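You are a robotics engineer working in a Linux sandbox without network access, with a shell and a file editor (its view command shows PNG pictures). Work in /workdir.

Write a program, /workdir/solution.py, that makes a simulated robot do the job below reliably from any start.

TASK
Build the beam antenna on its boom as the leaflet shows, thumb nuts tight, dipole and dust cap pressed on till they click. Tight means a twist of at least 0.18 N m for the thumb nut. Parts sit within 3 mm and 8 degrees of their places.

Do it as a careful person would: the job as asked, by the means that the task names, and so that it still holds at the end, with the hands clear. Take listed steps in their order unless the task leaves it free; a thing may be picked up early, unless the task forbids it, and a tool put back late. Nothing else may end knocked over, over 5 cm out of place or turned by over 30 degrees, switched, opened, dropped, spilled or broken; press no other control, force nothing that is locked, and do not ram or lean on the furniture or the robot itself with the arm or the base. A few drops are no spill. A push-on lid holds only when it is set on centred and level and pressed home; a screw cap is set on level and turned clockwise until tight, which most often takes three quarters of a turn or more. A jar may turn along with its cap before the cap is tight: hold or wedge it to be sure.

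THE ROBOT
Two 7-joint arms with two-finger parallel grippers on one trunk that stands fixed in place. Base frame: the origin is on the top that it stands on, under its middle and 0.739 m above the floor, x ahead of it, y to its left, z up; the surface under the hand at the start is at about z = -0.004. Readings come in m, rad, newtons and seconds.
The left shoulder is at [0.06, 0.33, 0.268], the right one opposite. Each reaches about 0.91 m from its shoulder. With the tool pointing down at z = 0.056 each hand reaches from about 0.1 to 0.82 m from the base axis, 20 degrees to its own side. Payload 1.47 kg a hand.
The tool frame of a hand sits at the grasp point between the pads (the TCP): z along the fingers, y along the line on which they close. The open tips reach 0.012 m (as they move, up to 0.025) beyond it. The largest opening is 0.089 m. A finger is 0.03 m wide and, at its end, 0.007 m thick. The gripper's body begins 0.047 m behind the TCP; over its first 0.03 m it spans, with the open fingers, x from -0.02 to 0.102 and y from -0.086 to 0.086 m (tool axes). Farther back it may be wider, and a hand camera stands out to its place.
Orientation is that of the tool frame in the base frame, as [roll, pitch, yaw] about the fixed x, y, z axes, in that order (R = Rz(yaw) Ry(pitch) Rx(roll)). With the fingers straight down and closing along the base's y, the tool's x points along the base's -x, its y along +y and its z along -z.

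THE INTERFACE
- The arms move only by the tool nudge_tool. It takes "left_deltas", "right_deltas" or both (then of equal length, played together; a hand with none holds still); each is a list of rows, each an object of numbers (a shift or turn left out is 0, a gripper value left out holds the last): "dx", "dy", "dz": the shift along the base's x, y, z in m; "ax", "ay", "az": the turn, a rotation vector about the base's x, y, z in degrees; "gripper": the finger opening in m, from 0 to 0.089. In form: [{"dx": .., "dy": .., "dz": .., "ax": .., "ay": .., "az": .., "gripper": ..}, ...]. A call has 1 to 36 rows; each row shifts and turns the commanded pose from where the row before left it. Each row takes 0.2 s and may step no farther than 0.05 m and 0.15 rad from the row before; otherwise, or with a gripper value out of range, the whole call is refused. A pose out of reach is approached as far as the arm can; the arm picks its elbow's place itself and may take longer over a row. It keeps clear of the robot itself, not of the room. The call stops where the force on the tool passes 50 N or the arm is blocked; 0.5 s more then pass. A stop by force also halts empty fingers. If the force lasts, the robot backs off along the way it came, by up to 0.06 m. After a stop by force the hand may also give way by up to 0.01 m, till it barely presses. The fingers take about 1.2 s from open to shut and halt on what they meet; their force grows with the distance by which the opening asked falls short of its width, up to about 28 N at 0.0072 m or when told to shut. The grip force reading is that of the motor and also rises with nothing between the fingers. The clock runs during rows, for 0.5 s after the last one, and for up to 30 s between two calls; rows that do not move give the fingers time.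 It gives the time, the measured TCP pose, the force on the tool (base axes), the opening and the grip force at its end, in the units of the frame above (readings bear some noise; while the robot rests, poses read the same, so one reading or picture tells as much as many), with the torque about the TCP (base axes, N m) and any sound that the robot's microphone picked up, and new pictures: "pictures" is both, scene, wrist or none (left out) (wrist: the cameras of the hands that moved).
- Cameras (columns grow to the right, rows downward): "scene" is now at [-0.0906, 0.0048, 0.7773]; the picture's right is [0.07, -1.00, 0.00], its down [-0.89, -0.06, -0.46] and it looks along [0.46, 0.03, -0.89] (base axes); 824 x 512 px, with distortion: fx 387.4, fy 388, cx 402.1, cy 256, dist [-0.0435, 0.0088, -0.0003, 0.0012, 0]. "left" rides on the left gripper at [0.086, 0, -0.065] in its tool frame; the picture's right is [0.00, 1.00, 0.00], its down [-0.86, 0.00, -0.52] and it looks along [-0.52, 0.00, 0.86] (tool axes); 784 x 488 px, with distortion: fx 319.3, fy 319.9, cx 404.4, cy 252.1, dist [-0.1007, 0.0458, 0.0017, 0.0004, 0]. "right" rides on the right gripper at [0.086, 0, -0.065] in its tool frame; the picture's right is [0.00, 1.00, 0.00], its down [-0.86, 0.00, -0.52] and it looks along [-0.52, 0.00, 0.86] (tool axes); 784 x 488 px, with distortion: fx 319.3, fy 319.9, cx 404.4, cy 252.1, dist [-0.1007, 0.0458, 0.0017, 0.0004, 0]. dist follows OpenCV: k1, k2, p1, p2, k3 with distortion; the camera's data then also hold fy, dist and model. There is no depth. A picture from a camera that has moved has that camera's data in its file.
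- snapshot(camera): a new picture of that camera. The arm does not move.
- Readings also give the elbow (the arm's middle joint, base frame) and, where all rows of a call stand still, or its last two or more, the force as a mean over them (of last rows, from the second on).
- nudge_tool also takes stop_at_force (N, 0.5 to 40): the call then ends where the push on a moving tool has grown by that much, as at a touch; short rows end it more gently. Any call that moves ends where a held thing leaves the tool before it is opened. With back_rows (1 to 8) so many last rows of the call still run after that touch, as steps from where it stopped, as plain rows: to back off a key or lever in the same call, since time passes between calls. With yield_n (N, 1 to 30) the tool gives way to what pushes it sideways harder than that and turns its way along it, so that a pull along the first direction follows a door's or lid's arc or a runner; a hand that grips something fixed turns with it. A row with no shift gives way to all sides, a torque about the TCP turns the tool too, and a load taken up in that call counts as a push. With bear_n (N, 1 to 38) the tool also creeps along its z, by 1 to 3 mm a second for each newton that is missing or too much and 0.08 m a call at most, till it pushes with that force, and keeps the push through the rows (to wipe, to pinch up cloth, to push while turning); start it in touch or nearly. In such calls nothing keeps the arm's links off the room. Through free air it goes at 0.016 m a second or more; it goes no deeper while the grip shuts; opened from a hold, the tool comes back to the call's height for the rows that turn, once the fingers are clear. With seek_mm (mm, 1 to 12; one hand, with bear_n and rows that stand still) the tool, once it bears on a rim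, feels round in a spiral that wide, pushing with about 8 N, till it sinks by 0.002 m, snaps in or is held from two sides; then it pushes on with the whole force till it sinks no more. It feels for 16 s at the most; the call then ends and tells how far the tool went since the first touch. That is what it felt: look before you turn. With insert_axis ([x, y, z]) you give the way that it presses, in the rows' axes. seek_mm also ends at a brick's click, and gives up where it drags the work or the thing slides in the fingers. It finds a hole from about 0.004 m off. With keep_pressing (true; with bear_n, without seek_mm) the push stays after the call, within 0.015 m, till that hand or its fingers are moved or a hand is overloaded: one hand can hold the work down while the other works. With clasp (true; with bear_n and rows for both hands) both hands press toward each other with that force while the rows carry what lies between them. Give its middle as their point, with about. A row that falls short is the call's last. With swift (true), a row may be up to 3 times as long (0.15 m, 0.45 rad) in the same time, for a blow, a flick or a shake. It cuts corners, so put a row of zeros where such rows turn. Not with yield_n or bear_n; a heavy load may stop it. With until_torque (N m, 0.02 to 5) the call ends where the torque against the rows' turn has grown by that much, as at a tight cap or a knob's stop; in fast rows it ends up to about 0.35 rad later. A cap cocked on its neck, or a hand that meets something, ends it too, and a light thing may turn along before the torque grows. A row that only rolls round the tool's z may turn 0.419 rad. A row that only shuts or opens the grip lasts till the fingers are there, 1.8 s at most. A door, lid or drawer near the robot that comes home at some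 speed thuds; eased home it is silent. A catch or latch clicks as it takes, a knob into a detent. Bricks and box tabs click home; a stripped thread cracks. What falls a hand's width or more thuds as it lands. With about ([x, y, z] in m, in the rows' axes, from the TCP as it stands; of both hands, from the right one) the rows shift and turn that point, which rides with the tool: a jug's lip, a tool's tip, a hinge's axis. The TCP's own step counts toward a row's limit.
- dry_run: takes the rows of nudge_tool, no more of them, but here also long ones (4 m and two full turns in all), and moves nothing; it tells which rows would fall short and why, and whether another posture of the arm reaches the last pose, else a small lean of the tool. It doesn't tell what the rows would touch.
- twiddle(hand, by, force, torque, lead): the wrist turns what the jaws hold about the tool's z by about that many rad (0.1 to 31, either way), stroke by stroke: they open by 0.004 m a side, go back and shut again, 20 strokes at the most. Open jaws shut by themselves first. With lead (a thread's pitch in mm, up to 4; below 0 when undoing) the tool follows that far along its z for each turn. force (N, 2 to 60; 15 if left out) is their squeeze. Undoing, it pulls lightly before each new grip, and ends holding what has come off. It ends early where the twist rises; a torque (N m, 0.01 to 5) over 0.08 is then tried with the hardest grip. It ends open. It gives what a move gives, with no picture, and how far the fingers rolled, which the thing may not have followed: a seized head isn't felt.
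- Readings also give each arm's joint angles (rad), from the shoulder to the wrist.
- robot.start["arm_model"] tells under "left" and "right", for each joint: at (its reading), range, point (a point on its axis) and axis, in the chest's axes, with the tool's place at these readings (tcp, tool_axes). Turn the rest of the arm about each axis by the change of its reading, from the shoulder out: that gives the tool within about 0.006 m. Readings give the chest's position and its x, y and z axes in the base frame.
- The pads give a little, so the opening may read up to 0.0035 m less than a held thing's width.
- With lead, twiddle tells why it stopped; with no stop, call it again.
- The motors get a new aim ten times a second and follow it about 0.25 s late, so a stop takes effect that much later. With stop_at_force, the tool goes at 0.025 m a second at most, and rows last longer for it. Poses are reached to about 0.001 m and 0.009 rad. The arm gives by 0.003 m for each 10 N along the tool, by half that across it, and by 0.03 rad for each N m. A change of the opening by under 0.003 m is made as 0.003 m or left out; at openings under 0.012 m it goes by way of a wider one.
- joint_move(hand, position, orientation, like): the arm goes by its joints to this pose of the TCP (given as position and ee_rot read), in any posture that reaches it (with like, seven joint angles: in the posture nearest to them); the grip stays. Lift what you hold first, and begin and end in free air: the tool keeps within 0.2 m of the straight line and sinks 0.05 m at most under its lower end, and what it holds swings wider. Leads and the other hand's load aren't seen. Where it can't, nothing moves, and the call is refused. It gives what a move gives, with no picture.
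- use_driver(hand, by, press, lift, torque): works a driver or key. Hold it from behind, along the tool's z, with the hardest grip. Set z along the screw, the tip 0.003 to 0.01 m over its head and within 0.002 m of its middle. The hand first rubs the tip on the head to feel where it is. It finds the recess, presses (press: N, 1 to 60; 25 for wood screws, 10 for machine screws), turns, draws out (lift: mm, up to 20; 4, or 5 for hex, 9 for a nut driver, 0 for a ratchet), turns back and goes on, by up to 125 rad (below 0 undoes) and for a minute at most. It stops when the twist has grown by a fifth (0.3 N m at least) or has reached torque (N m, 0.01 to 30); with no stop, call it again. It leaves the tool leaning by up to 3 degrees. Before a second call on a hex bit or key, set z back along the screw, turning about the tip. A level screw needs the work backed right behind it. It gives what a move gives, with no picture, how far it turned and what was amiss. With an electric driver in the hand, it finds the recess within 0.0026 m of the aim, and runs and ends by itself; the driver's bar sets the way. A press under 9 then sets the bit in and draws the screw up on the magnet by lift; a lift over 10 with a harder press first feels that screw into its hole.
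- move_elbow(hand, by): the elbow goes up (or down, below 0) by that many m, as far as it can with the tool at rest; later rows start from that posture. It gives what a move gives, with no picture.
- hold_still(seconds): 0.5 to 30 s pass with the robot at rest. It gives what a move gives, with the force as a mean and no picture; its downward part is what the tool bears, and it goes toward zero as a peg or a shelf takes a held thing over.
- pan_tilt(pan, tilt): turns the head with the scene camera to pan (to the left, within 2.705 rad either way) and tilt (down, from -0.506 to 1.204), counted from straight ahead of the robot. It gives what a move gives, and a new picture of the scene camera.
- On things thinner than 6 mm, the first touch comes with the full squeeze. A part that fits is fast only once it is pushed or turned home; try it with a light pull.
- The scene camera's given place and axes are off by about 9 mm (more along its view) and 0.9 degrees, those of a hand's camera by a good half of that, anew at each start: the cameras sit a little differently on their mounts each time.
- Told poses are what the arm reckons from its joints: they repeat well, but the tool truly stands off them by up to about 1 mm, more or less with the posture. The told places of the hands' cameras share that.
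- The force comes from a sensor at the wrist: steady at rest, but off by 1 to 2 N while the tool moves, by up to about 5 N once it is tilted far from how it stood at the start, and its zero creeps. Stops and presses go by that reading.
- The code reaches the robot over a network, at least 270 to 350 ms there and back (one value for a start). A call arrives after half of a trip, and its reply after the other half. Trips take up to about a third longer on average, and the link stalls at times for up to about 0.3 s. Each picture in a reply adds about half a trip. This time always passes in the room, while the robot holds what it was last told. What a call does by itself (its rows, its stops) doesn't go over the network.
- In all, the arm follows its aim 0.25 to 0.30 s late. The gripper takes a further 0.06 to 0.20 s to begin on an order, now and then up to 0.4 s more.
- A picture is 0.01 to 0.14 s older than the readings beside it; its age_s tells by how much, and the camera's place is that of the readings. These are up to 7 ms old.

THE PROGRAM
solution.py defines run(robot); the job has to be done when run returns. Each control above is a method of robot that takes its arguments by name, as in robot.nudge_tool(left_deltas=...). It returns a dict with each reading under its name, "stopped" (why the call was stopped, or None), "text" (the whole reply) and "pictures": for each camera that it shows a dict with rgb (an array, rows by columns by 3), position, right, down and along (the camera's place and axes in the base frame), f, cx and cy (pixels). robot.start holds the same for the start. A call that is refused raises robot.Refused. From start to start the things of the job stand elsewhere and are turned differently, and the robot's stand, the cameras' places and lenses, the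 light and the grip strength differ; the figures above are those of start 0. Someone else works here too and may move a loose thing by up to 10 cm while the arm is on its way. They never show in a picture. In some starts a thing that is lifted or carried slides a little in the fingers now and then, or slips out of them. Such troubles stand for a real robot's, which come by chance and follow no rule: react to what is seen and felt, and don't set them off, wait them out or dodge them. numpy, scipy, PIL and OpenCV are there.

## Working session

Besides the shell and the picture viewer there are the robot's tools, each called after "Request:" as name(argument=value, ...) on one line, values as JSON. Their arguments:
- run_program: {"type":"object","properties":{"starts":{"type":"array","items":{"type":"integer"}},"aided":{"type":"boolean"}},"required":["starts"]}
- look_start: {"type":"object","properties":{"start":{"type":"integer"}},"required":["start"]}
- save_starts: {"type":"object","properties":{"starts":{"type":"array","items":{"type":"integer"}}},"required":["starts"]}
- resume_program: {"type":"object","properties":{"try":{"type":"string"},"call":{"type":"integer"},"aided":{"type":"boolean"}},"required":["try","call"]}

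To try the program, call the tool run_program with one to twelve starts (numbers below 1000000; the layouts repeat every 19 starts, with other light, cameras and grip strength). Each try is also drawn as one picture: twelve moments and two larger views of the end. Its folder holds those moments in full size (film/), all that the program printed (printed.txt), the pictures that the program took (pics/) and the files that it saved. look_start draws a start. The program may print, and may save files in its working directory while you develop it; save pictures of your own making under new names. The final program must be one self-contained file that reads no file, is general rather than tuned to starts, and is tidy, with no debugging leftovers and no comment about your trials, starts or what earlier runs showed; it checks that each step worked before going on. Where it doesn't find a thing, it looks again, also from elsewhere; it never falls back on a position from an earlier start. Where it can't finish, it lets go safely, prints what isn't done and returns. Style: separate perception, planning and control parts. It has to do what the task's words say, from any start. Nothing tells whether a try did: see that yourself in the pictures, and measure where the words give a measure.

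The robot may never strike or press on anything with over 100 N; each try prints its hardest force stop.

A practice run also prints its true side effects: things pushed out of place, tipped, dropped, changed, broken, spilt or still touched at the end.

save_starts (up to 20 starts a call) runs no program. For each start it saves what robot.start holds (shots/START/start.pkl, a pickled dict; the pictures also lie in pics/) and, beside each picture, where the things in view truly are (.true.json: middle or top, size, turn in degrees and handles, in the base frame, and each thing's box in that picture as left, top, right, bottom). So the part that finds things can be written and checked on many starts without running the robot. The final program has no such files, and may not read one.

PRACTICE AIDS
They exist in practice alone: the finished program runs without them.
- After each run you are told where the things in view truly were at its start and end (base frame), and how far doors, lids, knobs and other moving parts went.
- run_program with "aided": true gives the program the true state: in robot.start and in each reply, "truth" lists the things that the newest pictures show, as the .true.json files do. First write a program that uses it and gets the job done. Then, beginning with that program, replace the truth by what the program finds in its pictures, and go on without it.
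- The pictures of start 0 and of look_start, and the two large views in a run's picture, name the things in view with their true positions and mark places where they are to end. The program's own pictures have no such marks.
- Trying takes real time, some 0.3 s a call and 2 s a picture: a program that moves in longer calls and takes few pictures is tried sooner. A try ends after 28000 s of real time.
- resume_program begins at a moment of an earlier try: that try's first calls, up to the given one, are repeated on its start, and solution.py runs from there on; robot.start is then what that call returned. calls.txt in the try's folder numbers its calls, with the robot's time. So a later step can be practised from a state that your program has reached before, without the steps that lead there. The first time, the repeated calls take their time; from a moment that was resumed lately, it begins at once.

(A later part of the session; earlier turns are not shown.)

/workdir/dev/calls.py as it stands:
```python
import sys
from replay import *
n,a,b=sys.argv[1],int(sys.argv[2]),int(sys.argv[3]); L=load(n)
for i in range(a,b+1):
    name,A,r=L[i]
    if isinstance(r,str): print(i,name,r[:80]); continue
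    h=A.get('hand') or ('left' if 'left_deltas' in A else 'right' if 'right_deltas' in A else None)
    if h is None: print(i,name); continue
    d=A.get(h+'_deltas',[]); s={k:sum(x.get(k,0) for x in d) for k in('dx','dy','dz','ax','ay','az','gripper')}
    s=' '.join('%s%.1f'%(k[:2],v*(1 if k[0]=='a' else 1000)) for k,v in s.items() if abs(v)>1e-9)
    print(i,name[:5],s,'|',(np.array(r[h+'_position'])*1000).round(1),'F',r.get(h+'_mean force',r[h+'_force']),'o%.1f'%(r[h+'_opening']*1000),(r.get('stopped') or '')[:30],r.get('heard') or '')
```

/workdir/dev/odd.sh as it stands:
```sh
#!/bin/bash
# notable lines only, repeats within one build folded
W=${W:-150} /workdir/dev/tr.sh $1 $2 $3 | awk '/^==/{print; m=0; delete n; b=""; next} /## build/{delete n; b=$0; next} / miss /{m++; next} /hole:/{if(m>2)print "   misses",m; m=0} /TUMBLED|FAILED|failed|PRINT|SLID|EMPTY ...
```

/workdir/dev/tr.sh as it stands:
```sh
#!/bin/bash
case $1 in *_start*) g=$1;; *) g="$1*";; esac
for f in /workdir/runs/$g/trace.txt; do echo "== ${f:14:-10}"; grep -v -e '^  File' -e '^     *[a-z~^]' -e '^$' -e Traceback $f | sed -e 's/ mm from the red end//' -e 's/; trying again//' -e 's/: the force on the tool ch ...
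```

Request:
run_program(starts=[57,58,60,61,62,64,65,67,71,73,74,75], aided=true)

```text
start 57: the program ran to its end; ended at 2409 s after 1042 calls; force stops 0; side effects: none; picture: runs/027_start57/film.png
truly, at the start (base frame, m): element saddle middle [0.216, 0.057, 0.005], turned 132.0 degrees; red element middle [0.308, 0.356, 0.016], turned -75.0 degrees; element saddle middle [0.383, -0.179, 0.006], turned 66.0 degrees; gold element middle [0.289, 0.429, 0.016], turned -75.0 degrees; element saddle middle [0.246, -0.425, 0.005], turned -128.0 degrees; green element middle [0.318, 0.319, 0.016], turned -75.0 degrees; element saddle middle [0.226, -0.348, 0.005], turned -26.0 degrees; blue element middle [0.298, 0.393, 0.016], turned -75.0 degrees; thumb nut middle [0.133, -0.145, 0.001], turned 118.0 degrees; thumb nut middle [0.17, -0.26, 0.001], turned 101.0 degrees; thumb nut middle [0.576, -0.236, 0.001], turned 118.0 degrees; thumb nut middle [0.511, -0.2, 0.001], turned 178.0 degrees; loop dipole middle [0.329, 0.274, 0.025], turned -75.0 degrees; dust cap middle [0.334, -0.464, 0.002], turned -11.0 degrees; antenna leaflet middle [0.563, 0.069, 0.127], turned -83.0 degrees; element rest middle [0.31, 0.347, 0.004], turned -75.0 degrees
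truly, at the end (base frame, m): element saddle middle [0.324, -0.057, 0.068], turned 98.0 degrees; red element middle [0.291, 0.18, 0.078], turned -83.0 degrees; element saddle middle [0.335, -0.141, 0.068], turned -82.0 degrees; gold element middle [0.312, 0.027, 0.078], turned -82.0 degrees; element saddle middle [0.311, 0.027, 0.068], turned -82.0 degrees; green element middle [0.324, -0.058, 0.078], turned -82.0 degrees; element saddle middle [0.29, 0.179, 0.068], turned -83.0 degrees; blue element middle [0.335, -0.141, 0.078], turned -83.0 degrees; thumb nut middle [0.29, 0.18, 0.089], turned 148.0 degrees; thumb nut middle [0.312, 0.027, 0.089], turned 47.0 degrees; thumb nut middle [0.335, -0.142, 0.089], turned 145.0 degrees; thumb nut middle [0.323, -0.057, 0.089], turned 175.0 degrees; loop dipole middle [0.301, 0.106, 0.089], turned -82.0 degrees; dust cap middle [0.301, 0.106, 0.106], turned 33.0 degrees; pink channel crystal middle [0.221, 0.544, 0.02], turned -82.0 degrees; repeater antenna middle [0.326, 0.559, 0.041], turned -82.0 degrees

start 58: the program ran to its end; ended at 1916 s after 822 calls; force stops 0; side effects: none; picture: runs/027_start58/film.png
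truly, at the start (base frame, m): element saddle middle [0.28, -0.227, 0.011], turned -28.0 degrees; red element middle [0.374, 0.375, 0.018], turned -91.0 degrees; element saddle middle [0.63, -0.357, 0.007], turned 110.0 degrees; gold element middle [0.375, 0.451, 0.018], turned -91.0 degrees; element saddle middle [0.485, -0.023, 0.007], turned -92.0 degrees; green element middle [0.373, 0.337, 0.018], turned -91.0 degrees; element saddle middle [0.463, -0.467, 0.007], turned 30.0 degrees; blue element middle [0.375, 0.413, 0.018], turned -91.0 degrees; thumb nut middle [0.319, -0.276, 0.011], turned -176.0 degrees; thumb nut middle [0.33, -0.336, 0.011], turned -116.0 degrees; thumb nut middle [0.201, -0.379, 0.003], turned 117.0 degrees; thumb nut middle [0.504, -0.309, 0.005], turned -12.0 degrees; loop dipole middle [0.324, 0.276, 0.017], turned -126.0 degrees; dust cap middle [0.461, -0.365, 0.012], turned 28.0 degrees; antenna leaflet middle [0.618, 0.041, 0.129], turned -87.0 degrees; antenna boom middle [0.365, 0.017, 0.044], turned -88.0 degrees
truly, at the end (base frame, m): element saddle middle [0.358, 0.179, 0.07], turned 93.0 degrees; red element middle [0.358, 0.18, 0.08], turned -88.0 degrees; element saddle middle [0.367, -0.061, 0.07], turned 92.0 degrees; gold element middle [0.364, 0.024, 0.08], turned 92.0 degrees; element saddle middle [0.364, 0.024, 0.07], turned -87.0 degrees; green element middle [0.367, -0.061, 0.08], turned -88.0 degrees; element saddle middle [0.371, -0.145, 0.07], turned 92.0 degrees; blue element middle [0.371, -0.145, 0.08], turned -88.0 degrees; thumb nut middle [0.364, 0.024, 0.091], turned -117.0 degrees; thumb nut middle [0.368, -0.06, 0.091], turned -52.0 degrees; thumb nut middle [0.358, 0.179, 0.091], turned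 122.0 degrees; thumb nut middle [0.371, -0.145, 0.091], turned 33.0 degrees; loop dipole middle [0.361, 0.104, 0.091], turned -88.0 degrees; dust cap middle [0.361, 0.104, 0.108], turned 131.0 degrees; plan key middle [0.276, 0.546, 0.027], turned -88.0 degrees; steward radio middle [0.278, -0.717, 0.075], turned -90.0 degrees

start 60: the program ran to its end; ended at 2107 s after 890 calls; force stops 0; side effects: none; picture: runs/027_start60/film.png
truly, at the start (base frame, m): element saddle middle [0.398, -0.296, 0.011], turned 21.0 degrees; red element middle [0.23, 0.397, 0.014], turned -60.0 degrees; element saddle middle [0.304, -0.18, 0.011], turned 142.0 degrees; gold element middle [0.192, 0.463, 0.014], turned -60.0 degrees; element saddle middle [0.375, -0.4, 0.003], turned -33.0 degrees; green element middle [0.248, 0.364, 0.014], turned -60.0 degrees; element saddle middle [0.39, -0.023, 0.003], turned -163.0 degrees; blue element middle [0.211, 0.43, 0.014], turned -60.0 degrees; thumb nut middle [0.475, -0.212, -0.001], turned -26.0 degrees; thumb nut middle [0.4, -0.174, 0.007], turned 72.0 degrees; thumb nut middle [0.356, -0.218, 0.007], turned 176.0 degrees; thumb nut middle [0.265, -0.435, -0.001], turned -94.0 degrees; loop dipole middle [0.375, 0.383, 0.008], turned 32.0 degrees; dust cap middle [0.333, -0.264, 0.008], turned -49.0 degrees; antenna leaflet middle [0.527, 0.075, 0.125], turned -89.0 degrees; parts board middle [0.311, -0.254, -0.004], turned -84.0 degrees
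truly, at the end (base frame, m): element saddle middle [0.295, -0.02, 0.066], turned 94.0 degrees; red element middle [0.281, 0.219, 0.076], turned -87.0 degrees; element saddle middle [0.28, 0.219, 0.066], turned 94.0 degrees; gold element middle [0.29, 0.065, 0.076], turned 94.0 degrees; element saddle middle [0.29, 0.065, 0.066], turned 94.0 degrees; green element middle [0.295, -0.019, 0.076], turned -87.0 degrees; element saddle middle [0.3, -0.105, 0.066], turned -88.0 degrees; blue element middle [0.3, -0.105, 0.076], turned -87.0 degrees; thumb nut middle [0.3, -0.105, 0.087], turned -2.0 degrees; thumb nut middle [0.28, 0.22, 0.087], turned 60.0 degrees; thumb nut middle [0.295, -0.02, 0.087], turned 168.0 degrees; thumb nut middle [0.29, 0.065, 0.087], turned -15.0 degrees; loop dipole middle [0.285, 0.145, 0.087], turned 94.0 degrees; dust cap middle [0.285, 0.145, 0.104], turned -50.0 degrees; steward radio middle [0.22, -0.678, 0.071], turned -89.0 degrees; steward radio middle [0.331, -0.671, 0.071], turned -85.0 degrees

start 61: the program ran to its end; ended at 2241 s after 962 calls; force stops 0; side effects: none; picture: runs/027_start61/film.png
truly, at the start (base frame, m): element saddle middle [0.247, -0.347, 0.004], turned 56.0 degrees; red element middle [0.291, 0.347, 0.015], turned -52.0 degrees; element saddle middle [0.579, -0.42, 0.004], turned -136.0 degrees; gold element middle [0.244, 0.406, 0.015], turned -52.0 degrees; element saddle middle [0.492, -0.307, 0.012], turned -161.0 degrees; green element middle [0.314, 0.317, 0.015], turned -52.0 degrees; element saddle middle [0.188, -0.189, 0.004], turned -23.0 degrees; blue element middle [0.267, 0.377, 0.015], turned -52.0 degrees; thumb nut middle [0.216, -0.247, 0.0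], turned -173.0 degrees; thumb nut middle [0.29, -0.442, 0.0], turned 136.0 degrees; thumb nut middle [0.386, -0.213, 0.008], turned -104.0 degrees; thumb nut middle [0.221, -0.03, 0.0], turned 99.0 degrees; loop dipole middle [0.322, 0.235, 0.014], turned -24.0 degrees; dust cap middle [0.443, -0.301, 0.009], turned 82.0 degrees; antenna leaflet middle [0.583, 0.081, 0.126], turned -77.0 degrees; antenna boom middle [0.375, 0.024, 0.041], turned -81.0 degrees
truly, at the end (base frame, m): element saddle middle [0.35, 0.185, 0.067], turned 99.0 degrees; red element middle [0.35, 0.184, 0.077], turned -81.0 degrees; element saddle middle [0.387, -0.052, 0.067], turned -81.0 degrees; gold element middle [0.374, 0.032, 0.077], turned -81.0 degrees; element saddle middle [0.374, 0.032, 0.067], turned -82.0 degrees; green element middle [0.388, -0.053, 0.077], turned -81.0 degrees; element saddle middle [0.401, -0.135, 0.067], turned -81.0 degrees; blue element middle [0.4, -0.136, 0.077], turned -81.0 degrees; thumb nut middle [0.387, -0.052, 0.088], turned 146.0 degrees; thumb nut middle [0.401, -0.136, 0.088], turned 107.0 degrees; thumb nut middle [0.374, 0.032, 0.088], turned -106.0 degrees; thumb nut middle [0.35, 0.185, 0.088], turned 120.0 degrees; loop dipole middle [0.362, 0.111, 0.088], turned -81.0 degrees; dust cap middle [0.362, 0.111, 0.105], turned 139.0 degrees; plan key middle [0.224, 0.54, 0.024], turned -81.0 degrees; pink channel crystal middle [0.276, 0.548, 0.019], turned -81.0 degrees

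start 62: the program ran to its end; ended at 1875 s after 810 calls; force stops 0; side effects: none; picture: runs/027_start62/film.png
truly, at the start (base frame, m): element saddle middle [0.598, -0.318, 0.007], turned 146.0 degrees; red element middle [0.365, 0.316, 0.018], turned -95.0 degrees; element saddle middle [0.453, -0.108, 0.007], turned -47.0 degrees; gold element middle [0.371, 0.391, 0.018], turned -95.0 degrees; element saddle middle [0.396, -0.563, 0.007], turned -16.0 degrees; green element middle [0.362, 0.278, 0.018], turned -95.0 degrees; element saddle middle [0.344, -0.286, 0.015], turned -131.0 degrees; blue element middle [0.368, 0.353, 0.018], turned -95.0 degrees; thumb nut middle [0.488, -0.3, 0.003], turned -178.0 degrees; thumb nut middle [0.272, -0.452, 0.006], turned 34.0 degrees; thumb nut middle [0.259, -0.359, 0.011], turned 36.0 degrees; thumb nut middle [0.435, -0.178, 0.003], turned -121.0 degrees; loop dipole middle [0.384, 0.442, 0.011], turned 81.0 degrees; dust cap middle [0.193, -0.371, 0.011], turned -107.0 degrees; antenna boom middle [0.362, -0.026, 0.044], turned -99.0 degrees; antenna leaflet middle [0.613, -0.062, 0.128], turned -99.0 degrees
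truly, at the end (base frame, m): element saddle middle [0.338, -0.186, 0.07], turned -99.0 degrees; red element middle [0.387, 0.135, 0.08], turned -98.0 degrees; element saddle middle [0.363, -0.019, 0.07], turned -99.0 degrees; gold element middle [0.364, -0.019, 0.08], turned -99.0 degrees; element saddle middle [0.35, -0.102, 0.07], turned 83.0 degrees; green element middle [0.35, -0.102, 0.08], turned -97.0 degrees; element saddle middle [0.386, 0.135, 0.07], turned -98.0 degrees; blue element middle [0.337, -0.186, 0.08], turned -99.0 degrees; thumb nut middle [0.363, -0.019, 0.091], turned -146.0 degrees; thumb nut middle [0.35, -0.103, 0.091], turned -175.0 degrees; thumb nut middle [0.338, -0.187, 0.091], turned 21.0 degrees; thumb nut middle [0.386, 0.135, 0.091], turned -129.0 degrees; loop dipole middle [0.375, 0.06, 0.09], turned -99.0 degrees; dust cap middle [0.375, 0.06, 0.108], turned -119.0 degrees; steward radio middle [0.249, -0.747, 0.074], turned -97.0 degrees; plan key middle [0.373, 0.511, 0.027], turned -99.0 degrees

start 64: the program ran to its end; ended at 1128 s after 603 calls; force stops 0; side effects: none; picture: runs/027_start64/film.png
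truly, at the start (base frame, m): element saddle middle [0.112, -0.059, 0.002], turned -101.0 degrees; red element middle [0.481, 0.357, 0.013], turned -117.0 degrees; element saddle middle [0.41, -0.419, 0.01], turned -163.0 degrees; gold element middle [0.515, 0.425, 0.013], turned -117.0 degrees; element saddle middle [0.258, -0.508, 0.002], turned 138.0 degrees; green element middle [0.464, 0.323, 0.013], turned -117.0 degrees; element saddle middle [0.451, -0.08, 0.002], turned 161.0 degrees; blue element middle [0.498, 0.391, 0.013], turned -117.0 degrees; thumb nut middle [0.061, -0.217, -0.002], turned -20.0 degrees; thumb nut middle [0.426, -0.175, -0.002], turned -57.0 degrees; thumb nut middle [0.425, -0.49, -0.002], turned 62.0 degrees; thumb nut middle [0.266, -0.241, 0.006], turned -119.0 degrees; loop dipole middle [0.444, 0.282, 0.022], turned -117.0 degrees; dust cap middle [0.11, -0.262, -0.001], turned -126.0 degrees; element rest middle [0.477, 0.349, 0.001], turned -117.0 degrees; antenna boom middle [0.351, 0.008, 0.039], turned -97.0 degrees
truly, at the end (base frame, m): element saddle middle [0.372, 0.169, 0.065], turned -97.0 degrees; red element middle [0.372, 0.169, 0.075], turned -97.0 degrees; element saddle middle [0.33, -0.153, 0.065], turned -98.0 degrees; gold element middle [0.352, 0.015, 0.075], turned 83.0 degrees; element saddle middle [0.341, -0.069, 0.065], turned -98.0 degrees; green element middle [0.342, -0.069, 0.075], turned 82.0 degrees; element saddle middle [0.352, 0.016, 0.065], turned -97.0 degrees; blue element middle [0.33, -0.153, 0.075], turned -98.0 degrees; thumb nut middle [0.069, -0.233, -0.002], turned 19.0 degrees; thumb nut middle [0.426, -0.175, -0.002], turned -57.0 degrees; thumb nut middle [0.425, -0.49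, -0.002], turned 62.0 degrees; thumb nut middle [0.266, -0.241, 0.006], turned -119.0 degrees; loop dipole middle [0.444, 0.282, 0.022], turned -117.0 degrees; dust cap middle [0.11, -0.262, -0.001], turned -126.0 degrees; steward radio middle [0.254, -0.715, 0.07], turned -95.0 degrees; steward radio middle [0.145, -0.701, 0.07], turned -99.0 degrees

start 65: the program ran to its end; ended at 1898 s after 810 calls; force stops 0; side effects: none; picture: runs/027_start65/film.png
truly, at the start (base frame, m): element saddle middle [0.358, -0.4, 0.004], turned -46.0 degrees; red element middle [0.37, 0.471, 0.015], turned -91.0 degrees; element saddle middle [0.457, -0.24, 0.012], turned -61.0 degrees; gold element middle [0.37, 0.547, 0.015], turned -91.0 degrees; element saddle middle [0.227, 0.008, 0.004], turned 159.0 degrees; green element middle [0.369, 0.433, 0.015], turned -91.0 degrees; element saddle middle [0.449, -0.124, 0.008], turned 163.0 degrees; blue element middle [0.37, 0.509, 0.015], turned -91.0 degrees; thumb nut middle [0.304, -0.268, 0.008], turned -102.0 degrees; thumb nut middle [0.541, -0.288, 0.0], turned 56.0 degrees; thumb nut middle [0.45, -0.452, 0.0], turned -103.0 degrees; thumb nut middle [0.376, -0.192, 0.008], turned -136.0 degrees; loop dipole middle [0.296, 0.371, 0.013], turned 180.0 degrees; dust cap middle [0.139, -0.128, 0.001], turned -127.0 degrees; antenna boom middle [0.34, 0.079, 0.041], turned -87.0 degrees; antenna leaflet middle [0.586, 0.082, 0.126], turned -86.0 degrees
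truly, at the end (base frame, m): element saddle middle [0.344, 0.002, 0.067], turned 92.0 degrees; red element middle [0.333, 0.242, 0.077], turned 92.0 degrees; element saddle middle [0.347, -0.083, 0.067], turned -87.0 degrees; gold element middle [0.34, 0.088, 0.077], turned -87.0 degrees; element saddle middle [0.332, 0.242, 0.067], turned -87.0 degrees; green element middle [0.344, 0.003, 0.077], turned 92.0 degrees; element saddle middle [0.34, 0.088, 0.067], turned -87.0 degrees; blue element middle [0.348, -0.082, 0.077], turned -87.0 degrees; thumb nut middle [0.333, 0.242, 0.088], turned -61.0 degrees; thumb nut middle [0.344, 0.002, 0.088], turned 44.0 degrees; thumb nut middle [0.348, -0.083, 0.088], turned -86.0 degrees; thumb nut middle [0.34, 0.087, 0.088], turned -151.0 degrees; loop dipole middle [0.336, 0.167, 0.088], turned -87.0 degrees; dust cap middle [0.336, 0.167, 0.105], turned -106.0 degrees; steward radio middle [0.26, -0.655, 0.072], turned -89.0 degrees; steward radio middle [0.151, -0.659, 0.072], turned -84.0 degrees

start 67: the program ran to its end; ended at 2745 s after 1465 calls; force stops 0; side effects: none; picture: runs/027_start67/film.png
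truly, at the start (base frame, m): element saddle middle [0.4, -0.111, 0.003], turned -161.0 degrees; red element middle [0.164, 0.17, 0.014], turned -63.0 degrees; element saddle middle [0.5, -0.512, 0.007], turned 84.0 degrees; gold element middle [0.13, 0.237, 0.014], turned -63.0 degrees; element saddle middle [0.572, -0.375, 0.003], turned 53.0 degrees; green element middle [0.182, 0.136, 0.014], turned -63.0 degrees; element saddle middle [0.386, -0.445, 0.011], turned -101.0 degrees; blue element middle [0.147, 0.203, 0.014], turned -63.0 degrees; thumb nut middle [0.218, -0.276, -0.001], turned 87.0 degrees; thumb nut middle [0.315, -0.453, 0.007], turned 64.0 degrees; thumb nut middle [0.252, -0.528, -0.001], turned 133.0 degrees; loop dipole middle [0.202, 0.095, 0.023], turned -63.0 degrees; dust cap middle [0.43, -0.284, 0.0], turned 35.0 degrees; antenna leaflet middle [0.555, -0.123, 0.125], turned -86.0 degrees; parts board middle [0.382, -0.478, -0.004], turned -83.0 degrees; antenna boom middle [0.315, -0.169, 0.04], turned -84.0 degrees
truly, at the end (base frame, m): element saddle middle [0.298, -0.007, 0.066], turned -83.0 degrees; red element middle [0.297, -0.007, 0.076], turned -84.0 degrees; element saddle middle [0.333, -0.33, 0.066], turned 96.0 degrees; gold element middle [0.315, -0.161, 0.076], turned -84.0 degrees; element saddle middle [0.323, -0.246, 0.066], turned 96.0 degrees; green element middle [0.323, -0.246, 0.076], turned 96.0 degrees; element saddle middle [0.314, -0.161, 0.066], turned -84.0 degrees; blue element middle [0.538, 0.187, -0.004], turned -129.0 degrees; thumb nut middle [0.218, -0.276, -0.001], turned 87.0 degrees; thumb nut middle [0.315, -0.453, 0.007], turned 64.0 degrees; thumb nut middle [0.23, -0.446, -0.001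], turned 85.0 degrees; thumb nut middle [0.252, -0.528, -0.001], turned 133.0 degrees; loop dipole middle [0.202, 0.095, 0.023], turned -63.0 degrees; dust cap middle [0.43, -0.284, 0.0], turned 35.0 degrees; blade fuse middle [0.274, 0.544, 0.016], turned -84.0 degrees; clamp nut middle [0.326, 0.549, 0.017], turned -84.0 degrees

start 71: the program ran to its end; ended at 1982 s after 831 calls; force stops 0; side effects: none; picture: runs/027_start71/film.png
truly, at the start (base frame, m): element saddle middle [0.48, -0.299, 0.001], turned -65.0 degrees; red element middle [0.267, 0.26, 0.013], turned -88.0 degrees; element saddle middle [0.192, -0.233, 0.001], turned 102.0 degrees; gold element middle [0.264, 0.336, 0.013], turned -88.0 degrees; element saddle middle [0.162, -0.408, 0.001], turned 115.0 degrees; green element middle [0.269, 0.222, 0.013], turned -88.0 degrees; element saddle middle [0.5, -0.512, 0.005], turned -99.0 degrees; blue element middle [0.266, 0.298, 0.013], turned -88.0 degrees; thumb nut middle [0.575, -0.365, -0.002], turned -178.0 degrees; thumb nut middle [0.474, -0.243, -0.002], turned -38.0 degrees; thumb nut middle [0.174, -0.338, -0.002], turned 54.0 degrees; loop dipole middle [0.271, 0.176, 0.021], turned -88.0 degrees; dust cap middle [0.393, -0.524, 0.006], turned 79.0 degrees; antenna leaflet middle [0.63, -0.102, 0.123], turned -90.0 degrees; antenna boom middle [0.376, -0.106, 0.039], turned -90.0 degrees; parts board middle [0.399, -0.438, -0.005], turned -90.0 degrees
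truly, at the end (base frame, m): element saddle middle [0.376, -0.098, 0.064], turned 90.0 degrees; red element middle [0.375, 0.057, 0.075], turned -89.0 degrees; element saddle middle [0.375, 0.057, 0.064], turned 90.0 degrees; gold element middle [0.377, -0.098, 0.075], turned 90.0 degrees; element saddle middle [0.377, -0.184, 0.064], turned 91.0 degrees; green element middle [0.377, -0.184, 0.075], turned -89.0 degrees; element saddle middle [0.378, -0.268, 0.064], turned -89.0 degrees; blue element middle [0.377, -0.268, 0.075], turned -89.0 degrees; thumb nut middle [0.378, -0.268, 0.086], turned -149.0 degrees; thumb nut middle [0.376, -0.098, 0.086], turned -11.0 degrees; thumb nut middle [0.377, -0.183, 0.086], turned -60.0 degrees; thumb nut middle [0.375, 0.057, 0.086], turned 6.0 degrees; loop dipole middle [0.375, -0.018, 0.085], turned -89.0 degrees; dust cap middle [0.375, -0.018, 0.102], turned -173.0 degrees; orange link plug middle [0.301, 0.546, 0.014], turned -90.0 degrees; black link plug middle [0.301, 0.606, 0.014], turned -90.0 degrees

start 73: the program ran to its end; ended at 1849 s after 788 calls; force stops 0; side effects: none; picture: runs/027_start73/film.png
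truly, at the start (base frame, m): element saddle middle [0.268, -0.436, 0.019], turned -116.0 degrees; red element middle [0.481, 0.308, 0.022], turned -99.0 degrees; element saddle middle [0.137, -0.227, 0.011], turned 98.0 degrees; gold element middle [0.493, 0.383, 0.022], turned -99.0 degrees; green element middle [0.475, 0.271, 0.022], turned -99.0 degrees; element saddle middle [0.187, -0.07, 0.011], turned -36.0 degrees; blue element middle [0.487, 0.346, 0.022], turned -99.0 degrees; thumb nut middle [0.109, -0.136, 0.007], turned -131.0 degrees; thumb nut middle [0.475, -0.325, 0.007], turned -137.0 degrees; thumb nut middle [0.399, -0.332, 0.007], turned -172.0 degrees; thumb nut middle [0.383, -0.468, 0.007], turned -103.0 degrees; loop dipole middle [0.468, 0.225, 0.031], turned -99.0 degrees; dust cap middle [0.382, -0.409, 0.008], turned 33.0 degrees; antenna leaflet middle [0.524, -0.067, 0.133], turned -109.0 degrees; element rest middle [0.479, 0.299, 0.01], turned -99.0 degrees; antenna boom middle [0.312, -0.023, 0.048], turned -104.0 degrees
truly, at the end (base frame, m): element saddle middle [0.293, -0.098, 0.074], turned -104.0 degrees; red element middle [0.352, 0.134, 0.084], turned -104.0 degrees; element saddle middle [0.273, -0.18, 0.074], turned 76.0 degrees; gold element middle [0.315, -0.015, 0.084], turned -104.0 degrees; element saddle middle [0.314, -0.016, 0.074], turned -104.0 degrees; green element middle [0.294, -0.098, 0.084], turned -104.0 degrees; element saddle middle [0.352, 0.134, 0.074], turned -104.0 degrees; blue element middle [0.272, -0.18, 0.084], turned -104.0 degrees; thumb nut middle [0.352, 0.135, 0.095], turned -52.0 degrees; thumb nut middle [0.273, -0.181, 0.095], turned -90.0 degrees; thumb nut middle [0.293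, -0.098, 0.095], turned -144.0 degrees; thumb nut middle [0.314, -0.016, 0.095], turned -100.0 degrees; loop dipole middle [0.334, 0.062, 0.095], turned -105.0 degrees; dust cap middle [0.334, 0.062, 0.112], turned 158.0 degrees; plan key middle [0.374, 0.51, 0.031], turned -104.0 degrees; steward radio middle [0.132, -0.73, 0.079], turned -102.0 degrees

start 74: the program ran to its end; ended at 1950 s after 830 calls; force stops 0; side effects: none; picture: runs/027_start74/film.png
truly, at the start (base frame, m): element saddle middle [0.516, -0.377, 0.005], turned -16.0 degrees; red element middle [0.326, 0.377, 0.016], turned -89.0 degrees; element saddle middle [0.171, -0.088, 0.005], turned 44.0 degrees; gold element middle [0.325, 0.453, 0.016], turned -89.0 degrees; element saddle middle [0.254, -0.022, 0.005], turned 2.0 degrees; green element middle [0.327, 0.339, 0.016], turned -89.0 degrees; element saddle middle [0.143, -0.215, 0.005], turned 83.0 degrees; blue element middle [0.325, 0.415, 0.016], turned -89.0 degrees; thumb nut middle [0.465, -0.255, 0.001], turned -155.0 degrees; thumb nut middle [0.241, -0.344, 0.009], turned -159.0 degrees; thumb nut middle [0.29, -0.221, 0.009], turned -134.0 degrees; thumb nut middle [0.173, -0.38, 0.001], turned -60.0 degrees; loop dipole middle [0.216, 0.283, 0.01], turned -176.0 degrees; dust cap middle [0.339, -0.344, 0.01], turned 154.0 degrees; antenna leaflet middle [0.593, -0.017, 0.127], turned -102.0 degrees; antenna boom middle [0.37, 0.01, 0.042], turned -102.0 degrees
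truly, at the end (base frame, m): element saddle middle [0.335, -0.148, 0.068], turned 78.0 degrees; red element middle [0.404, 0.169, 0.078], turned -102.0 degrees; element saddle middle [0.371, 0.018, 0.068], turned 78.0 degrees; gold element middle [0.371, 0.018, 0.078], turned -102.0 degrees; element saddle middle [0.354, -0.065, 0.068], turned 79.0 degrees; green element middle [0.353, -0.065, 0.078], turned -102.0 degrees; element saddle middle [0.404, 0.169, 0.068], turned -102.0 degrees; blue element middle [0.336, -0.149, 0.078], turned -102.0 degrees; thumb nut middle [0.335, -0.149, 0.089], turned -169.0 degrees; thumb nut middle [0.371, 0.017, 0.089], turned -160.0 degrees; thumb nut middle [0.353, -0.066, 0.089], turned -179.0 degrees; thumb nut middle [0.404, 0.169, 0.089], turned -94.0 degrees; loop dipole middle [0.388, 0.096, 0.089], turned -102.0 degrees; dust cap middle [0.388, 0.096, 0.106], turned 159.0 degrees; steward radio middle [0.214, -0.703, 0.073], turned -100.0 degrees; steward radio middle [0.106, -0.68, 0.073], turned -104.0 degrees

start 75: the program ran to its end; ended at 2013 s after 838 calls; force stops 0; side effects: none; picture: runs/027_start75/film.png
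truly, at the start (base frame, m): element saddle middle [0.155, 0.061, 0.002], turned 79.0 degrees; red element middle [0.354, 0.391, 0.013], turned -69.0 degrees; element saddle middle [0.237, 0.016, 0.002], turned 179.0 degrees; gold element middle [0.327, 0.462, 0.013], turned -69.0 degrees; element saddle middle [0.481, -0.277, 0.006], turned 145.0 degrees; green element middle [0.367, 0.355, 0.013], turned -69.0 degrees; element saddle middle [0.135, -0.24, 0.002], turned 91.0 degrees; blue element middle [0.34, 0.426, 0.013], turned -69.0 degrees; thumb nut middle [0.249, -0.363, 0.006], turned -167.0 degrees; thumb nut middle [0.14, -0.125, -0.002], turned 148.0 degrees; thumb nut middle [0.445, -0.077, -0.002], turned -152.0 degrees; thumb nut middle [0.496, -0.436, -0.002], turned -161.0 degrees; loop dipole middle [0.5, 0.201, 0.006], turned 167.0 degrees; dust cap middle [0.209, -0.079, -0.001], turned -101.0 degrees; antenna leaflet middle [0.603, -0.011, 0.124], turned -99.0 degrees; antenna boom middle [0.352, 0.024, 0.039], turned -99.0 degrees
truly, at the end (base frame, m): element saddle middle [0.352, 0.031, 0.065], turned 82.0 degrees; red element middle [0.375, 0.185, 0.075], turned -99.0 degrees; element saddle middle [0.375, 0.185, 0.065], turned -99.0 degrees; gold element middle [0.353, 0.031, 0.075], turned -98.0 degrees; element saddle middle [0.34, -0.052, 0.065], turned -98.0 degrees; green element middle [0.34, -0.052, 0.075], turned -98.0 degrees; element saddle middle [0.327, -0.136, 0.065], turned 81.0 degrees; blue element middle [0.327, -0.136, 0.075], turned -99.0 degrees; thumb nut middle [0.34, -0.052, 0.086], turned -157.0 degrees; thumb nut middle [0.375, 0.185, 0.086], turned -170.0 degrees; thumb nut middle [0.352, 0.032, 0.086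], turned -135.0 degrees; thumb nut middle [0.327, -0.137, 0.086], turned -175.0 degrees; loop dipole middle [0.364, 0.111, 0.086], turned -99.0 degrees; dust cap middle [0.364, 0.111, 0.103], turned -58.0 degrees; steward radio middle [0.24, -0.697, 0.07], turned -97.0 degrees; steward radio middle [0.131, -0.68, 0.07], turned -101.0 degrees
```

```bash
cd /workdir/dev; N=1 W=140 ./odd.sh 027
```

```text
== 027_start57
 56 93 ## build saddle 31
 63 107 identify saddle [382.5 -179.7 5.8 | -158.4 90.0 -58.2] 0.59 err [-0.5 -0.7 -0.2] yaw 66.0 tilt 90
 79 141 inspect SLID [ 6.8 -6.2 -0.1] sup 0.80 open 30.0 err [-0.5 -0.4 9.1] yaw -85.0 tilt 90
 79 141 ## pass_on right
 97 175 ## put_down left
 98 178 > joint_move {} z144.0 F [0.7, -0.5, -0.2] heard: thud | stopped (left hand): the held thing left the tool
102 184 PRINT the left arm stopped: stopped (left hand): the held thing left the tool
127 231 EMPTY saddle [353.7 80.3 3.6 | 0.0 0.0 0.0]
258 457 ## build saddle 356
281 507 EMPTY saddle [618.6 309.5 3.6 | -0.0 -0.0 -171.9]
370 674 identify saddle [374.2 -126.0 6.2 | -173.1 90.0 121.2] 0.55 err [0.2 0. 0.2] yaw 111.0 tilt 90
374 681 ## shove right False (array([ -6., -55., 0.]), array([ 0., 0., -1.]))
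378 693 > {'stop_at_force': 6} z24.9 F [0.1, -0.4, 0.3] stopped in row 13 (right hand) TOUCH
381 699 PRINT the right hand stopped: stopped in row 13 (right hand) TOUCH
406 758 PRINT the saddle had to be slid into the open
432 801 ## put_down right
481 884 ## build red element 31
501 920 inspect SLID [ 2.3 -3.4 -0. ] sup 0.90 open 11.8 err [1.8 1.1 2. ] yaw -75.0 tilt 0
607 1094 ## build blue element 356
626 1128 inspect SLID [ 0.2 -2. 0.1] sup 0.85 open 11.8 err [0.3 0. 1.2] yaw -75.0 tilt 0
717 1428 ## build thumb nut 186
738 1468 inspect SLID [-2.8 3.7 -0. ] sup 0.54 open 25.2 err [-3.5 -2.4 -1.9] yaw 102.0 tilt 0
950 2259 ## build dust cap 106
1004 2348 ## press_home right dust cap 106 mm fr
1042 2409 PRINT The antenna is built.
1042 2409 END cpu 116
== 027_start58
 56 88 ## build saddle 31
 75 122 inspect SLID [ 1.5 -0.5 -8.8] sup 0.63 open 23.9 err [-0.4 -1.5 1.2] yaw -28.0 tilt 18
 75 122 ## put_down right
254 408 ## build red element 31
275 442 inspect SLID [-0.1 -1.4 0.2] sup 0.90 open 12.0 err [-0.3 -0.2 -0.1] yaw -91.0 tilt 0
417 662 ## build thumb nut 31
438 700 inspect SLID [-3.6 3.8 -0. ] sup 0.55 open 25.6 err [-4.1 0.5 -1.8] yaw 117.0 tilt 1
438 700 ## put_down right
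676 1674 ## build dipole 106
684 1688 identify dipole [323.7 275.8 17.1 | -117.2 -90.0 -32.8] 0.76 err [-0.3 -0.2 0.1] yaw -124.0 tilt 90
697 1714 PRINT the dipole has been moved
720 1756 ## pass_on left
773 1838 ## build dust cap 106
797 1876 inspect SLID [ 2.1 -2.8 0. ] sup 0.57 open 20.7 err [-0.3 2.5 2.1] yaw 131.0 tilt 0
806 1890 > {'stop_at_force': 6} z131.3 F [-0.9, 0.8, 1.1] stopped in row 3 (right hand) TOUCH
822 1915 PRINT The antenna is built.
822 1915 END cpu 83
== 027_start60
226 362 ## build red element 31
246 399 inspect SLID [-0.6 -1.5 -0. ] sup 0.93 open 12.0 err [0.6 0.4 1.1] yaw -60.0 tilt 0
246 399 ## put_down left
295 484 ## build gold element 186
315 521 inspect SLID [ 0.5 -2.5 -0. ] sup 0.87 open 12.0 err [1.3 1.1 0.8] yaw -60.0 tilt 0
315 521 ## put_down left
365 615 ## build green element 271
386 652 ## put_down left
409 695 PRINT the green element has been moved
450 762 ## build blue element 356
469 796 inspect SLID [ 0.5 -2.7 -0. ] sup 0.84 open 12.0 err [1.2 1.2 0.7] yaw -60.0 tilt 0
469 796 ## put_down left
752 1883 ## build dipole 106
760 1897 identify dipole [375.8 382.3 8.7 | -96.1 -87.6 38.5] 0.77 err [ 0.8 -0.7 0.7] yaw 32.0 tilt 90
773 1921 ## pass_on left
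830 2012 ## build dust cap 106
890 2106 PRINT The antenna is built.
890 2106 END cpu 89
== 027_start61
 56 93 ## build saddle 31
 82 138 inspect SLID [ 2.4 -1.9 -0. ] sup 0.61 open 29.9 err [-0.4 3.2 0.8] yaw 99.0 tilt 3
   misses 7
294 484 ## build gold element 186
314 520 > {'stop_at_force': 8} z61.7 F [-0.3, -0.1, -0.1] stopped in row 6 (left hand): the held thing left the tool
320 527 PRINT the gold element slipped out of the fingers
341 566 ## put_down left
429 718 ## build blue element 356
448 752 ## put_down left
496 838 ## build thumb nut 31
517 874 > joint_move {} z168.1 F [-0.2, 0.2, -0.8] heard: thud | stopped (right hand): the held thing left the tool
521 881 PRINT the right arm stopped: stopped (right hand): the held thing left the tool
523 882 ## near_seat right thumb nut 31 mm fr
558 945 ## put_down left
788 1936 ## build dipole 106
796 1951 identify dipole [323.3 234.8 15.0 | -127.9 90.0 141.5] 0.64 err [ 1.3 -0.2 1. ] yaw -24.0 tilt 90
801 1966 > {'stop_at_force': 4} z38.0 F [-0.1, 0.1, 1.0] stopped in row 11 (left hand) TOUCH
805 1973 PRINT the hand met something beside the dipole
839 2043 ## pass_on right
857 2076 inspect SLID [ 0.3 -1.6 0.1] sup 0.43 open 29.9 err [-1.6 0.6 1.4] yaw -89.0 tilt 30
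   misses 4
904 2149 ## build dust cap 106
962 2241 PRINT The antenna is built.
962 2241 END cpu 95
== 027_start62
 98 150 ## build saddle 186
129 202 inspect SLID [-0.4 -0.9 -1.6] sup 0.54 open 30.0 err [ 0.5 -0.1 -0.2] yaw -99.0 tilt 0
230 367 ## build red element 31
249 399 inspect SLID [ 0. -1.5 0.1] sup 0.90 open 12.0 err [ 0.2 0.2 -0. ] yaw -95.0 tilt 0
314 498 ## build green element 271
333 531 inspect SLID [ 0.8 -2. 0.2] sup 0.89 open 12.0 err [ 1.1 -0.1 -0.3] yaw -95.0 tilt 0
520 1130 ## build thumb nut 271
527 1141 identify thumb nut [270.6 -452.0 6.3 | 41.1 -2.1 0.5] 0.93 err [-1.4 -0. 0.3] yaw 34.0 tilt 42
635 1600 ## build dipole 106
643 1613 identify dipole [383.8 442.8 11.2 | 76.9 90.0 -19.8] 0.75 err [-0.2 0.8 0.2] yaw 81.0 tilt 90
655 1635 ## pass_on left
673 1666 inspect SLID [-1.6 0.1 0.1] sup 0.40 open 30.0 err [ 1. -0.5 -0.5] yaw 90.0 tilt 45
713 1726 ## build dust cap 106
772 1818 ## press_home right dust cap 106 mm fr
810 1875 PRINT The antenna is built.
810 1875 END cpu 70
== 027_start64
 98 160 ## build saddle 186
118 193 inspect SLID [-0. 1.7 0. ] sup 0.73 open 23.9 err [ 0. -0. 0.1] yaw 161.0 tilt 0
388 613 ## build thumb nut 31
415 667 > {'stop_at_force': 8} z63.7 F [-0.6, -0.4, -1.3] stopped in row 9 (right hand): the held thing left the tool
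421 674 PRINT the thumb nut slipped out of the fingers
445 744 PRINT the left arm has no clear way
469 819 PRINT no grip on the thumb nut is in reach
478 838 ## shove right False (array([78., 34., 0.]), array([-0.44, -0.57, -0.7 ]))
483 853 > {'stop_at_force': 5} z20.5 F [-1.4, -0.3, -2.2] stopped in row 5 (right hand) TOUCH
487 860 PRINT the thumb nut had to be slid into the open
496 874 identify thumb nut [68.9 -232.5 -1.9 | -180.0 0.0 169.9] 0.90 err [-0.1 0.5 0.1] yaw 19.0 tilt 180
537 974 REFUSED joint_move was refused: it found no way there; nothing moved
601 1122 PRINT Stopped: the left arm has no clear way.
603 1127 PRINT Not done: thumb nut 31, thumb nut 186 mm from the red end, thumb nut 271 mm from the red end, thumb nut 356 mm from the red e
603 1127 END cpu 159
== 027_start65
613 1579 ## build dipole 106
621 1592 identify dipole [295.8 370.8 13.3 | 89.3 83.4 -8.4] 0.74 err [-0.2 -0.2 0.3] yaw 180.0 tilt 91
633 1615 ## pass_on left
715 1743 ## build dust cap 106
774 1844 ## press_home left dust cap 106 mm fr
810 1898 PRINT The antenna is built.
810 1898 END cpu 69
== 027_start67
 94 154 ## build saddle 186
118 190 EMPTY saddle [315.4 -103.3 1.5 | 0.0 -0.0 -173.8]
142 230 inspect SLID [-0.1 2.3 -0. ] sup 0.37 open 29.9 err [-0.5 -0.5 -0.4] yaw -84.0 tilt 0
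299 493 ## build gold element 186
319 532 ## put_down left
416 703 ## build blue element 356
436 741 ## put_down left
509 881 inspect SLID [ 0.2 -1.8 0.3] sup 0.89 open 11.9 err [0.2 0.6 0.8] yaw -39.0 tilt 0
565 992 PRINT the blue element cannot be turned upright
1019 1865 > {'stop_at_force': 8} z53.0 F [-1.0, 1.3, 0.2] stopped in row 7 (left hand): the held thing left the tool
1025 1873 PRINT the blue element slipped out of the fingers
1034 1889 identify blue element [507.5 263.7 -4.2 | 0.0 0.0 -173.3] 0.92 err [-0.5 -0.3 -0.2] yaw 7.0 tilt 180
1099 2014 > joint_move {} z75.3 F [-1.4, 1.7, 0.6] stopped (left hand): the held thing left the tool
1103 2019 PRINT the left arm stopped: stopped (left hand): the held thing left the tool
1463 2741 PRINT Stopped: the blue element cannot be turned upright.
1465 2745 PRINT Not done: blue element 356, thumb nut 31 mm from the red end, thumb nut 186 mm from the red end, thumb nut 271 mm from the r
1465 2745 END cpu 184
== 027_start71
   misses 6
175 288 ## build saddle 271
202 337 inspect SLID [ 0.1 1.2 -4. ] sup 0.61 open 30.0 err [-1.1 0.5 -0.1] yaw 90.0 tilt 3
317 527 ## build gold element 186
337 565 inspect SLID [ 2.3 -3.5 0. ] sup 0.90 open 12.1 err [4.2 0.6 2.5] yaw -87.0 tilt 0
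337 565 ## put_down left
423 706 ## build blue element 356
442 739 inspect SLID [ 3. -3.7 -0.2] sup 0.85 open 12.1 err [ 5. -0.1 2.4] yaw -88.0 tilt 0
442 739 ## put_down left
780 1898 ## build dust cap 106
831 1982 PRINT The antenna is built.
831 1982 END cpu 74
== 027_start73
 56 89 ## build saddle 31
 80 125 inspect SLID [ 3.4 -4. -0. ] sup 0.59 open 30.0 err [0.2 3.1 3.8] yaw -104.0 tilt 0
   misses 6
732 1758 ## build dust cap 106
788 1848 PRINT The antenna is built.
788 1848 END cpu 67
== 027_start74
180 282 ## build saddle 356
195 309 EMPTY saddle [344.1 -113.7 4.1 | 0.0 -0.0 167.9]
321 513 ## build gold element 186
340 546 inspect SLID [ 0.4 -1.9 0.2] sup 0.89 open 12.0 err [-0.9 -0.5 -0.2] yaw -89.0 tilt 0
362 578 ## build green element 271
382 613 inspect SLID [ 0.7 -2.8 0.1] sup 0.85 open 12.0 err [-0.4 0.2 0.9] yaw -89.0 tilt 0
676 1692 ## build dipole 106
684 1708 identify dipole [215.1 282.5 10.3 | 83.4 -90.0 -169.8] 0.60 err [-0.9 -0.5 0.3] yaw -176.0 tilt 90
692 1729 > {'stop_at_force': 4} z28.2 F [-0.2, -0.5, 0.4] stopped in row 11 (left hand) TOUCH
696 1736 PRINT the hand met something beside the dipole
715 1772 ## pass_on left
777 1868 ## build dust cap 106
830 1950 PRINT The antenna is built.
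830 1950 END cpu 86
== 027_start75
185 307 ## build saddle 356
210 352 EMPTY saddle [75.0 6.1 0.6 | 0.0 -0.0 171.5]
232 400 inspect SLID [-3.5 3.8 0. ] sup 0.66 open 24.0 err [-2.1 -0.4 -4.2] yaw 91.0 tilt 0
232 400 ## put_down right
404 692 ## build blue element 356
423 726 inspect SLID [ 1.4 -2.5 0.3] sup 0.87 open 12.0 err [1.7 0.4 2.2] yaw -69.0 tilt 0
698 1778 ## build dipole 106
706 1792 identify dipole [500.1 200.1 8.1 | -20.6 90.0 -33.2] 0.68 err [ 0.1 -0.9 2.1] yaw 167.0 tilt 90
719 1818 ## pass_on left
777 1913 ## build dust cap 106
838 2013 PRINT The antenna is built.
838 2013 END cpu 81
```

```bash
cd /workdir/dev && W=170 ./tr.sh 027_start64 388 610; W=170 ./tr.sh 022_start45 557 760 | grep -E "build|ident|take|PRINT|put_|inspect"; python calls.py 027_start64 396 421
```

```text
== 027_start64
388 613 on_seat 0.5 err [ 0.6 -0.2 0.3] yaw -98.0 tilt 0
388 613 ## build thumb nut 31
401 640 identify thumb nut [61.2 -216.1 -2.5 | 0.0 0.0 175.4] 0.88 err [ 0.2 0.9 -0.5] yaw -20.0 tilt 0
401 640 take right grip(w26 lean30 c3.5) slant 30 spare 16
415 667 > {'stop_at_force': 8} z63.7 F [-0.6, -0.4, -1.3] stopped in row 9 (right hand): the held thing left the tool
421 674 PRINT the thumb nut slipped out of the fingers
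429 695 identify thumb nut [63.7 -234.0 -0.7 | -180.0 0.0 173.2] 0.90 err [ 2.7 -17. -2.7] yaw -21.0 tilt 0
441 724 identify thumb nut [63.9 -235.4 -1.3 | -180.0 -0.0 169.5] 0.87 err [ 2.9 -18.4 -3.3] yaw -21.0 tilt 0
441 724 take left grip(w26 lean165 c7.7) slant 15 spare 16
445 744 PRINT the left arm has no clear way
454 775 identify thumb nut [64.3 -234.4 -0.8 | -180.0 -0.0 171.9] 0.90 err [ 3.3 -17.4 -2.8] yaw -21.0 tilt 0
466 813 identify thumb nut [63.8 -235.0 -1.3 | -180.0 -0.0 171.4] 0.87 err [ 2.8 -18. -3.3] yaw -21.0 tilt 0
469 819 PRINT no grip on the thumb nut is in reach
478 838 identify thumb nut [64.0 -234.7 -2.0 | -180.0 0.0 173.6] 0.88 err [ 3. -17.7 -4. ] yaw -21.0 tilt 0
478 838 ## shove right False (array([78., 34., 0.]), array([-0.44, -0.57, -0.7 ]))
483 853 > {'stop_at_force': 5} z20.5 F [-1.4, -0.3, -2.2] stopped in row 5 (right hand) TOUCH
487 860 PRINT the thumb nut had to be slid into the open
496 874 identify thumb nut [68.9 -232.5 -1.9 | -180.0 0.0 169.9] 0.90 err [-0.1 0.5 0.1] yaw 19.0 tilt 180
509 904 identify thumb nut [68.7 -233.0 -1.1 | -180.0 -0.0 174.1] 0.86 err [-0.3 0. 0.9] yaw 19.0 tilt 180
509 904 take left grip(w26 lean165 c6.5) slant 15 spare 16
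513 923 PRINT the left arm has no clear way
522 940 identify thumb nut [69.2 -232.2 -0.9 | -180.0 -0.0 172.7] 0.91 err [0.2 0.8 1.1] yaw 19.0 tilt 180
534 967 identify thumb nut [68.7 -232.8 -1.2 | -180.0 -0.0 167.0] 0.85 err [-0.3 0.2 0.8] yaw 19.0 tilt 180
534 967 take left grip(w26 lean165 c6.5) slant 15 spare 16
537 974 REFUSED joint_move was refused: it found no way there; nothing moved
539 976 REFUSED joint_move was refused: it found no way there; nothing moved
541 978 REFUSED joint_move was refused: it found no way there; nothing moved
542 978 REFUSED joint_move was refused: it found no way there; nothing moved
544 980 REFUSED joint_move was refused: it found no way there; nothing moved
546 982 REFUSED joint_move was refused: it found no way there; nothing moved
547 982 REFUSED joint_move was refused: it found no way there; nothing moved
549 984 REFUSED joint_move was refused: it found no way there; nothing moved
550 984 REFUSED joint_move was refused: it found no way there; nothing moved
553 989 PRINT the left arm has no clear way
561 1007 identify thumb nut [68.9 -232.4 -1.5 | -180.0 -0.0 168.9] 0.88 err [-0.1 0.6 0.5] yaw 19.0 tilt 180
572 1033 identify thumb nut [68.6 -233.1 -1.3 | -180.0 -0.0 173.6] 0.88 err [-0.4 -0.1 0.7] yaw 19.0 tilt 180
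572 1033 take left grip(w26 lean165 c6.5) slant 15 spare 16
576 1053 PRINT the left arm has no clear way
585 1072 identify thumb nut [69.1 -232.2 -1.0 | -180.0 -0.0 171.2] 0.89 err [0.1 0.8 1. ] yaw 19.0 tilt 180
597 1103 identify thumb nut [68.7 -232.9 -1.1 | -180.0 -0.0 171.0] 0.89 err [-0.3 0.1 0.9] yaw 19.0 tilt 180
597 1103 take left grip(w26 lean165 c6.5) slant 15 spare 16
601 1122 PRINT Stopped: the left arm has no clear way.
603 1127 PRINT Not done: thumb nut 31, thumb nut 186 mm from the red end, thumb nut 271 mm from the red end, thumb nut 356 mm from the red end, dipole 106 mm from the red
603 1127 END cpu 159
557 906 ## build thumb nut 31
567 926 identify thumb nut [61.4 -216.0 7.3 | 0.0 -0.0 171.1] 0.79 err [0.4 1. 0.3] yaw -20.0 tilt 0
567 926 take right grip(w26 lean30 c3.3) slant 30 spare 16
580 948 inspect [0. 0. 0.] sup 0.00 open 25.9 err [-0.2 0.7 0.4] yaw -20.0 tilt 1
588 962 PRINT the thumb nut has shifted in the fingers
592 966 inspect SLID [-3.4 3.9 0. ] sup 0.36 open 25.9 err [ 3. -2.9 -1.7] yaw 26.0 tilt 0
672 1097 PRINT the thumb nut 31 does not show on its stud
687 1184 PRINT the thumb nut 31 does not show on its stud
707 1297 ## build thumb nut 186
715 1312 identify thumb nut [425.8 -175.3 7.5 | 0.0 -0.0 174.2] 0.88 err [-0.2 -0.3 0.5] yaw -57.0 tilt 0
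715 1312 take right grip(w26 lean30 c3.3) slant 30 spare 16
730 1343 inspect [-0. -0. -0.] sup 0.27 open 25.9 err [-0.2 1. 0.6] yaw -56.0 tilt 1
735 1351 inspect [ 0.1 0. -0. ] sup 0.38 open 25.9 err [-0.3 0.8 0.8] yaw -13.0 tilt 0
396 snapshot
397 joint  | [  21.6 -194.2  134.3] F [1.3, 0.6, -0.2] o88.4  
398 joint  | [ 120.4 -193.8  174.6] F [1.2, 0.7, -0.2] o88.4  
399 joint  | [  99.6 -147.4  152.8] F [-0.4, -0.2, -0.7] o88.4  
400 hold_still
401 snapshot
402 nudge gr42.0 | [  99.5 -147.5  152.7] F [-0.36, -0.21, -0.67] o41.9  
403 joint  | [  63.3 -186.    63. ] F [-0.4, 0.1, -1.1] o41.9  
404 hold_still
405 snapshot
406 nudge dx-1.4 dy-24.7 dz-42.1 ax0.1 ay-0.2 az-1.9 | [  62.4 -211.3   21.7] F [-0.6, -0.1, -1.1] o41.9  
407 nudge dy1.0 dz-1.0 ay0.5 | [  62.7 -210.2   20.8] F [-0.61, -0.19, -1.02] o41.9  
408 nudge dx-1.0 dy-1.0 ax-0.5 | [  61.2 -211.    20.7] F [-0.5, -0.2, -1.07] o41.9  
409 nudge dx1.0 | [  62.8 -211.3   20.5] F [-0.53, -0.24, -1.05] o41.9  
410 nudge dx-1.0 dy1.0 dz1.0 | [  62.  -210.    21.6] F [-0.5, -0.29, -1.21] o41.9  
411 hold_still
412 snapshot
413 nudge gr16.0 | [  62.  -210.    21.6] F [-0.58, -0.31, -1.18] o25.2  
414 nudge dz4.0 | [  61.9 -210.4   25.6] F [-0.5, -0.1, -1.7] o25.2  
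415 nudge dx1.4 dy24.4 dz37.4 ax-0.0 ay-0.1 az2.2 | [  64.1 -185.9   63.7] F [-0.6, -0.4, -1.3] o16.0 stopped in row 9 (right hand): 
416 hold_still
417 snapshot
418 hold_still
419 nudge  | [232.9 546.8 311.7] F [-0.07, 0.37, -0.42] o23.9  
420 nudge gr34.0 | [  64.1 -186.    63.5] F [-0.47, -0.34, -1.33] o34.0  
421 nudge  | [  64.1 -186.    63.5] F [-0.47, -0.32, -1.32] o34.0  
```

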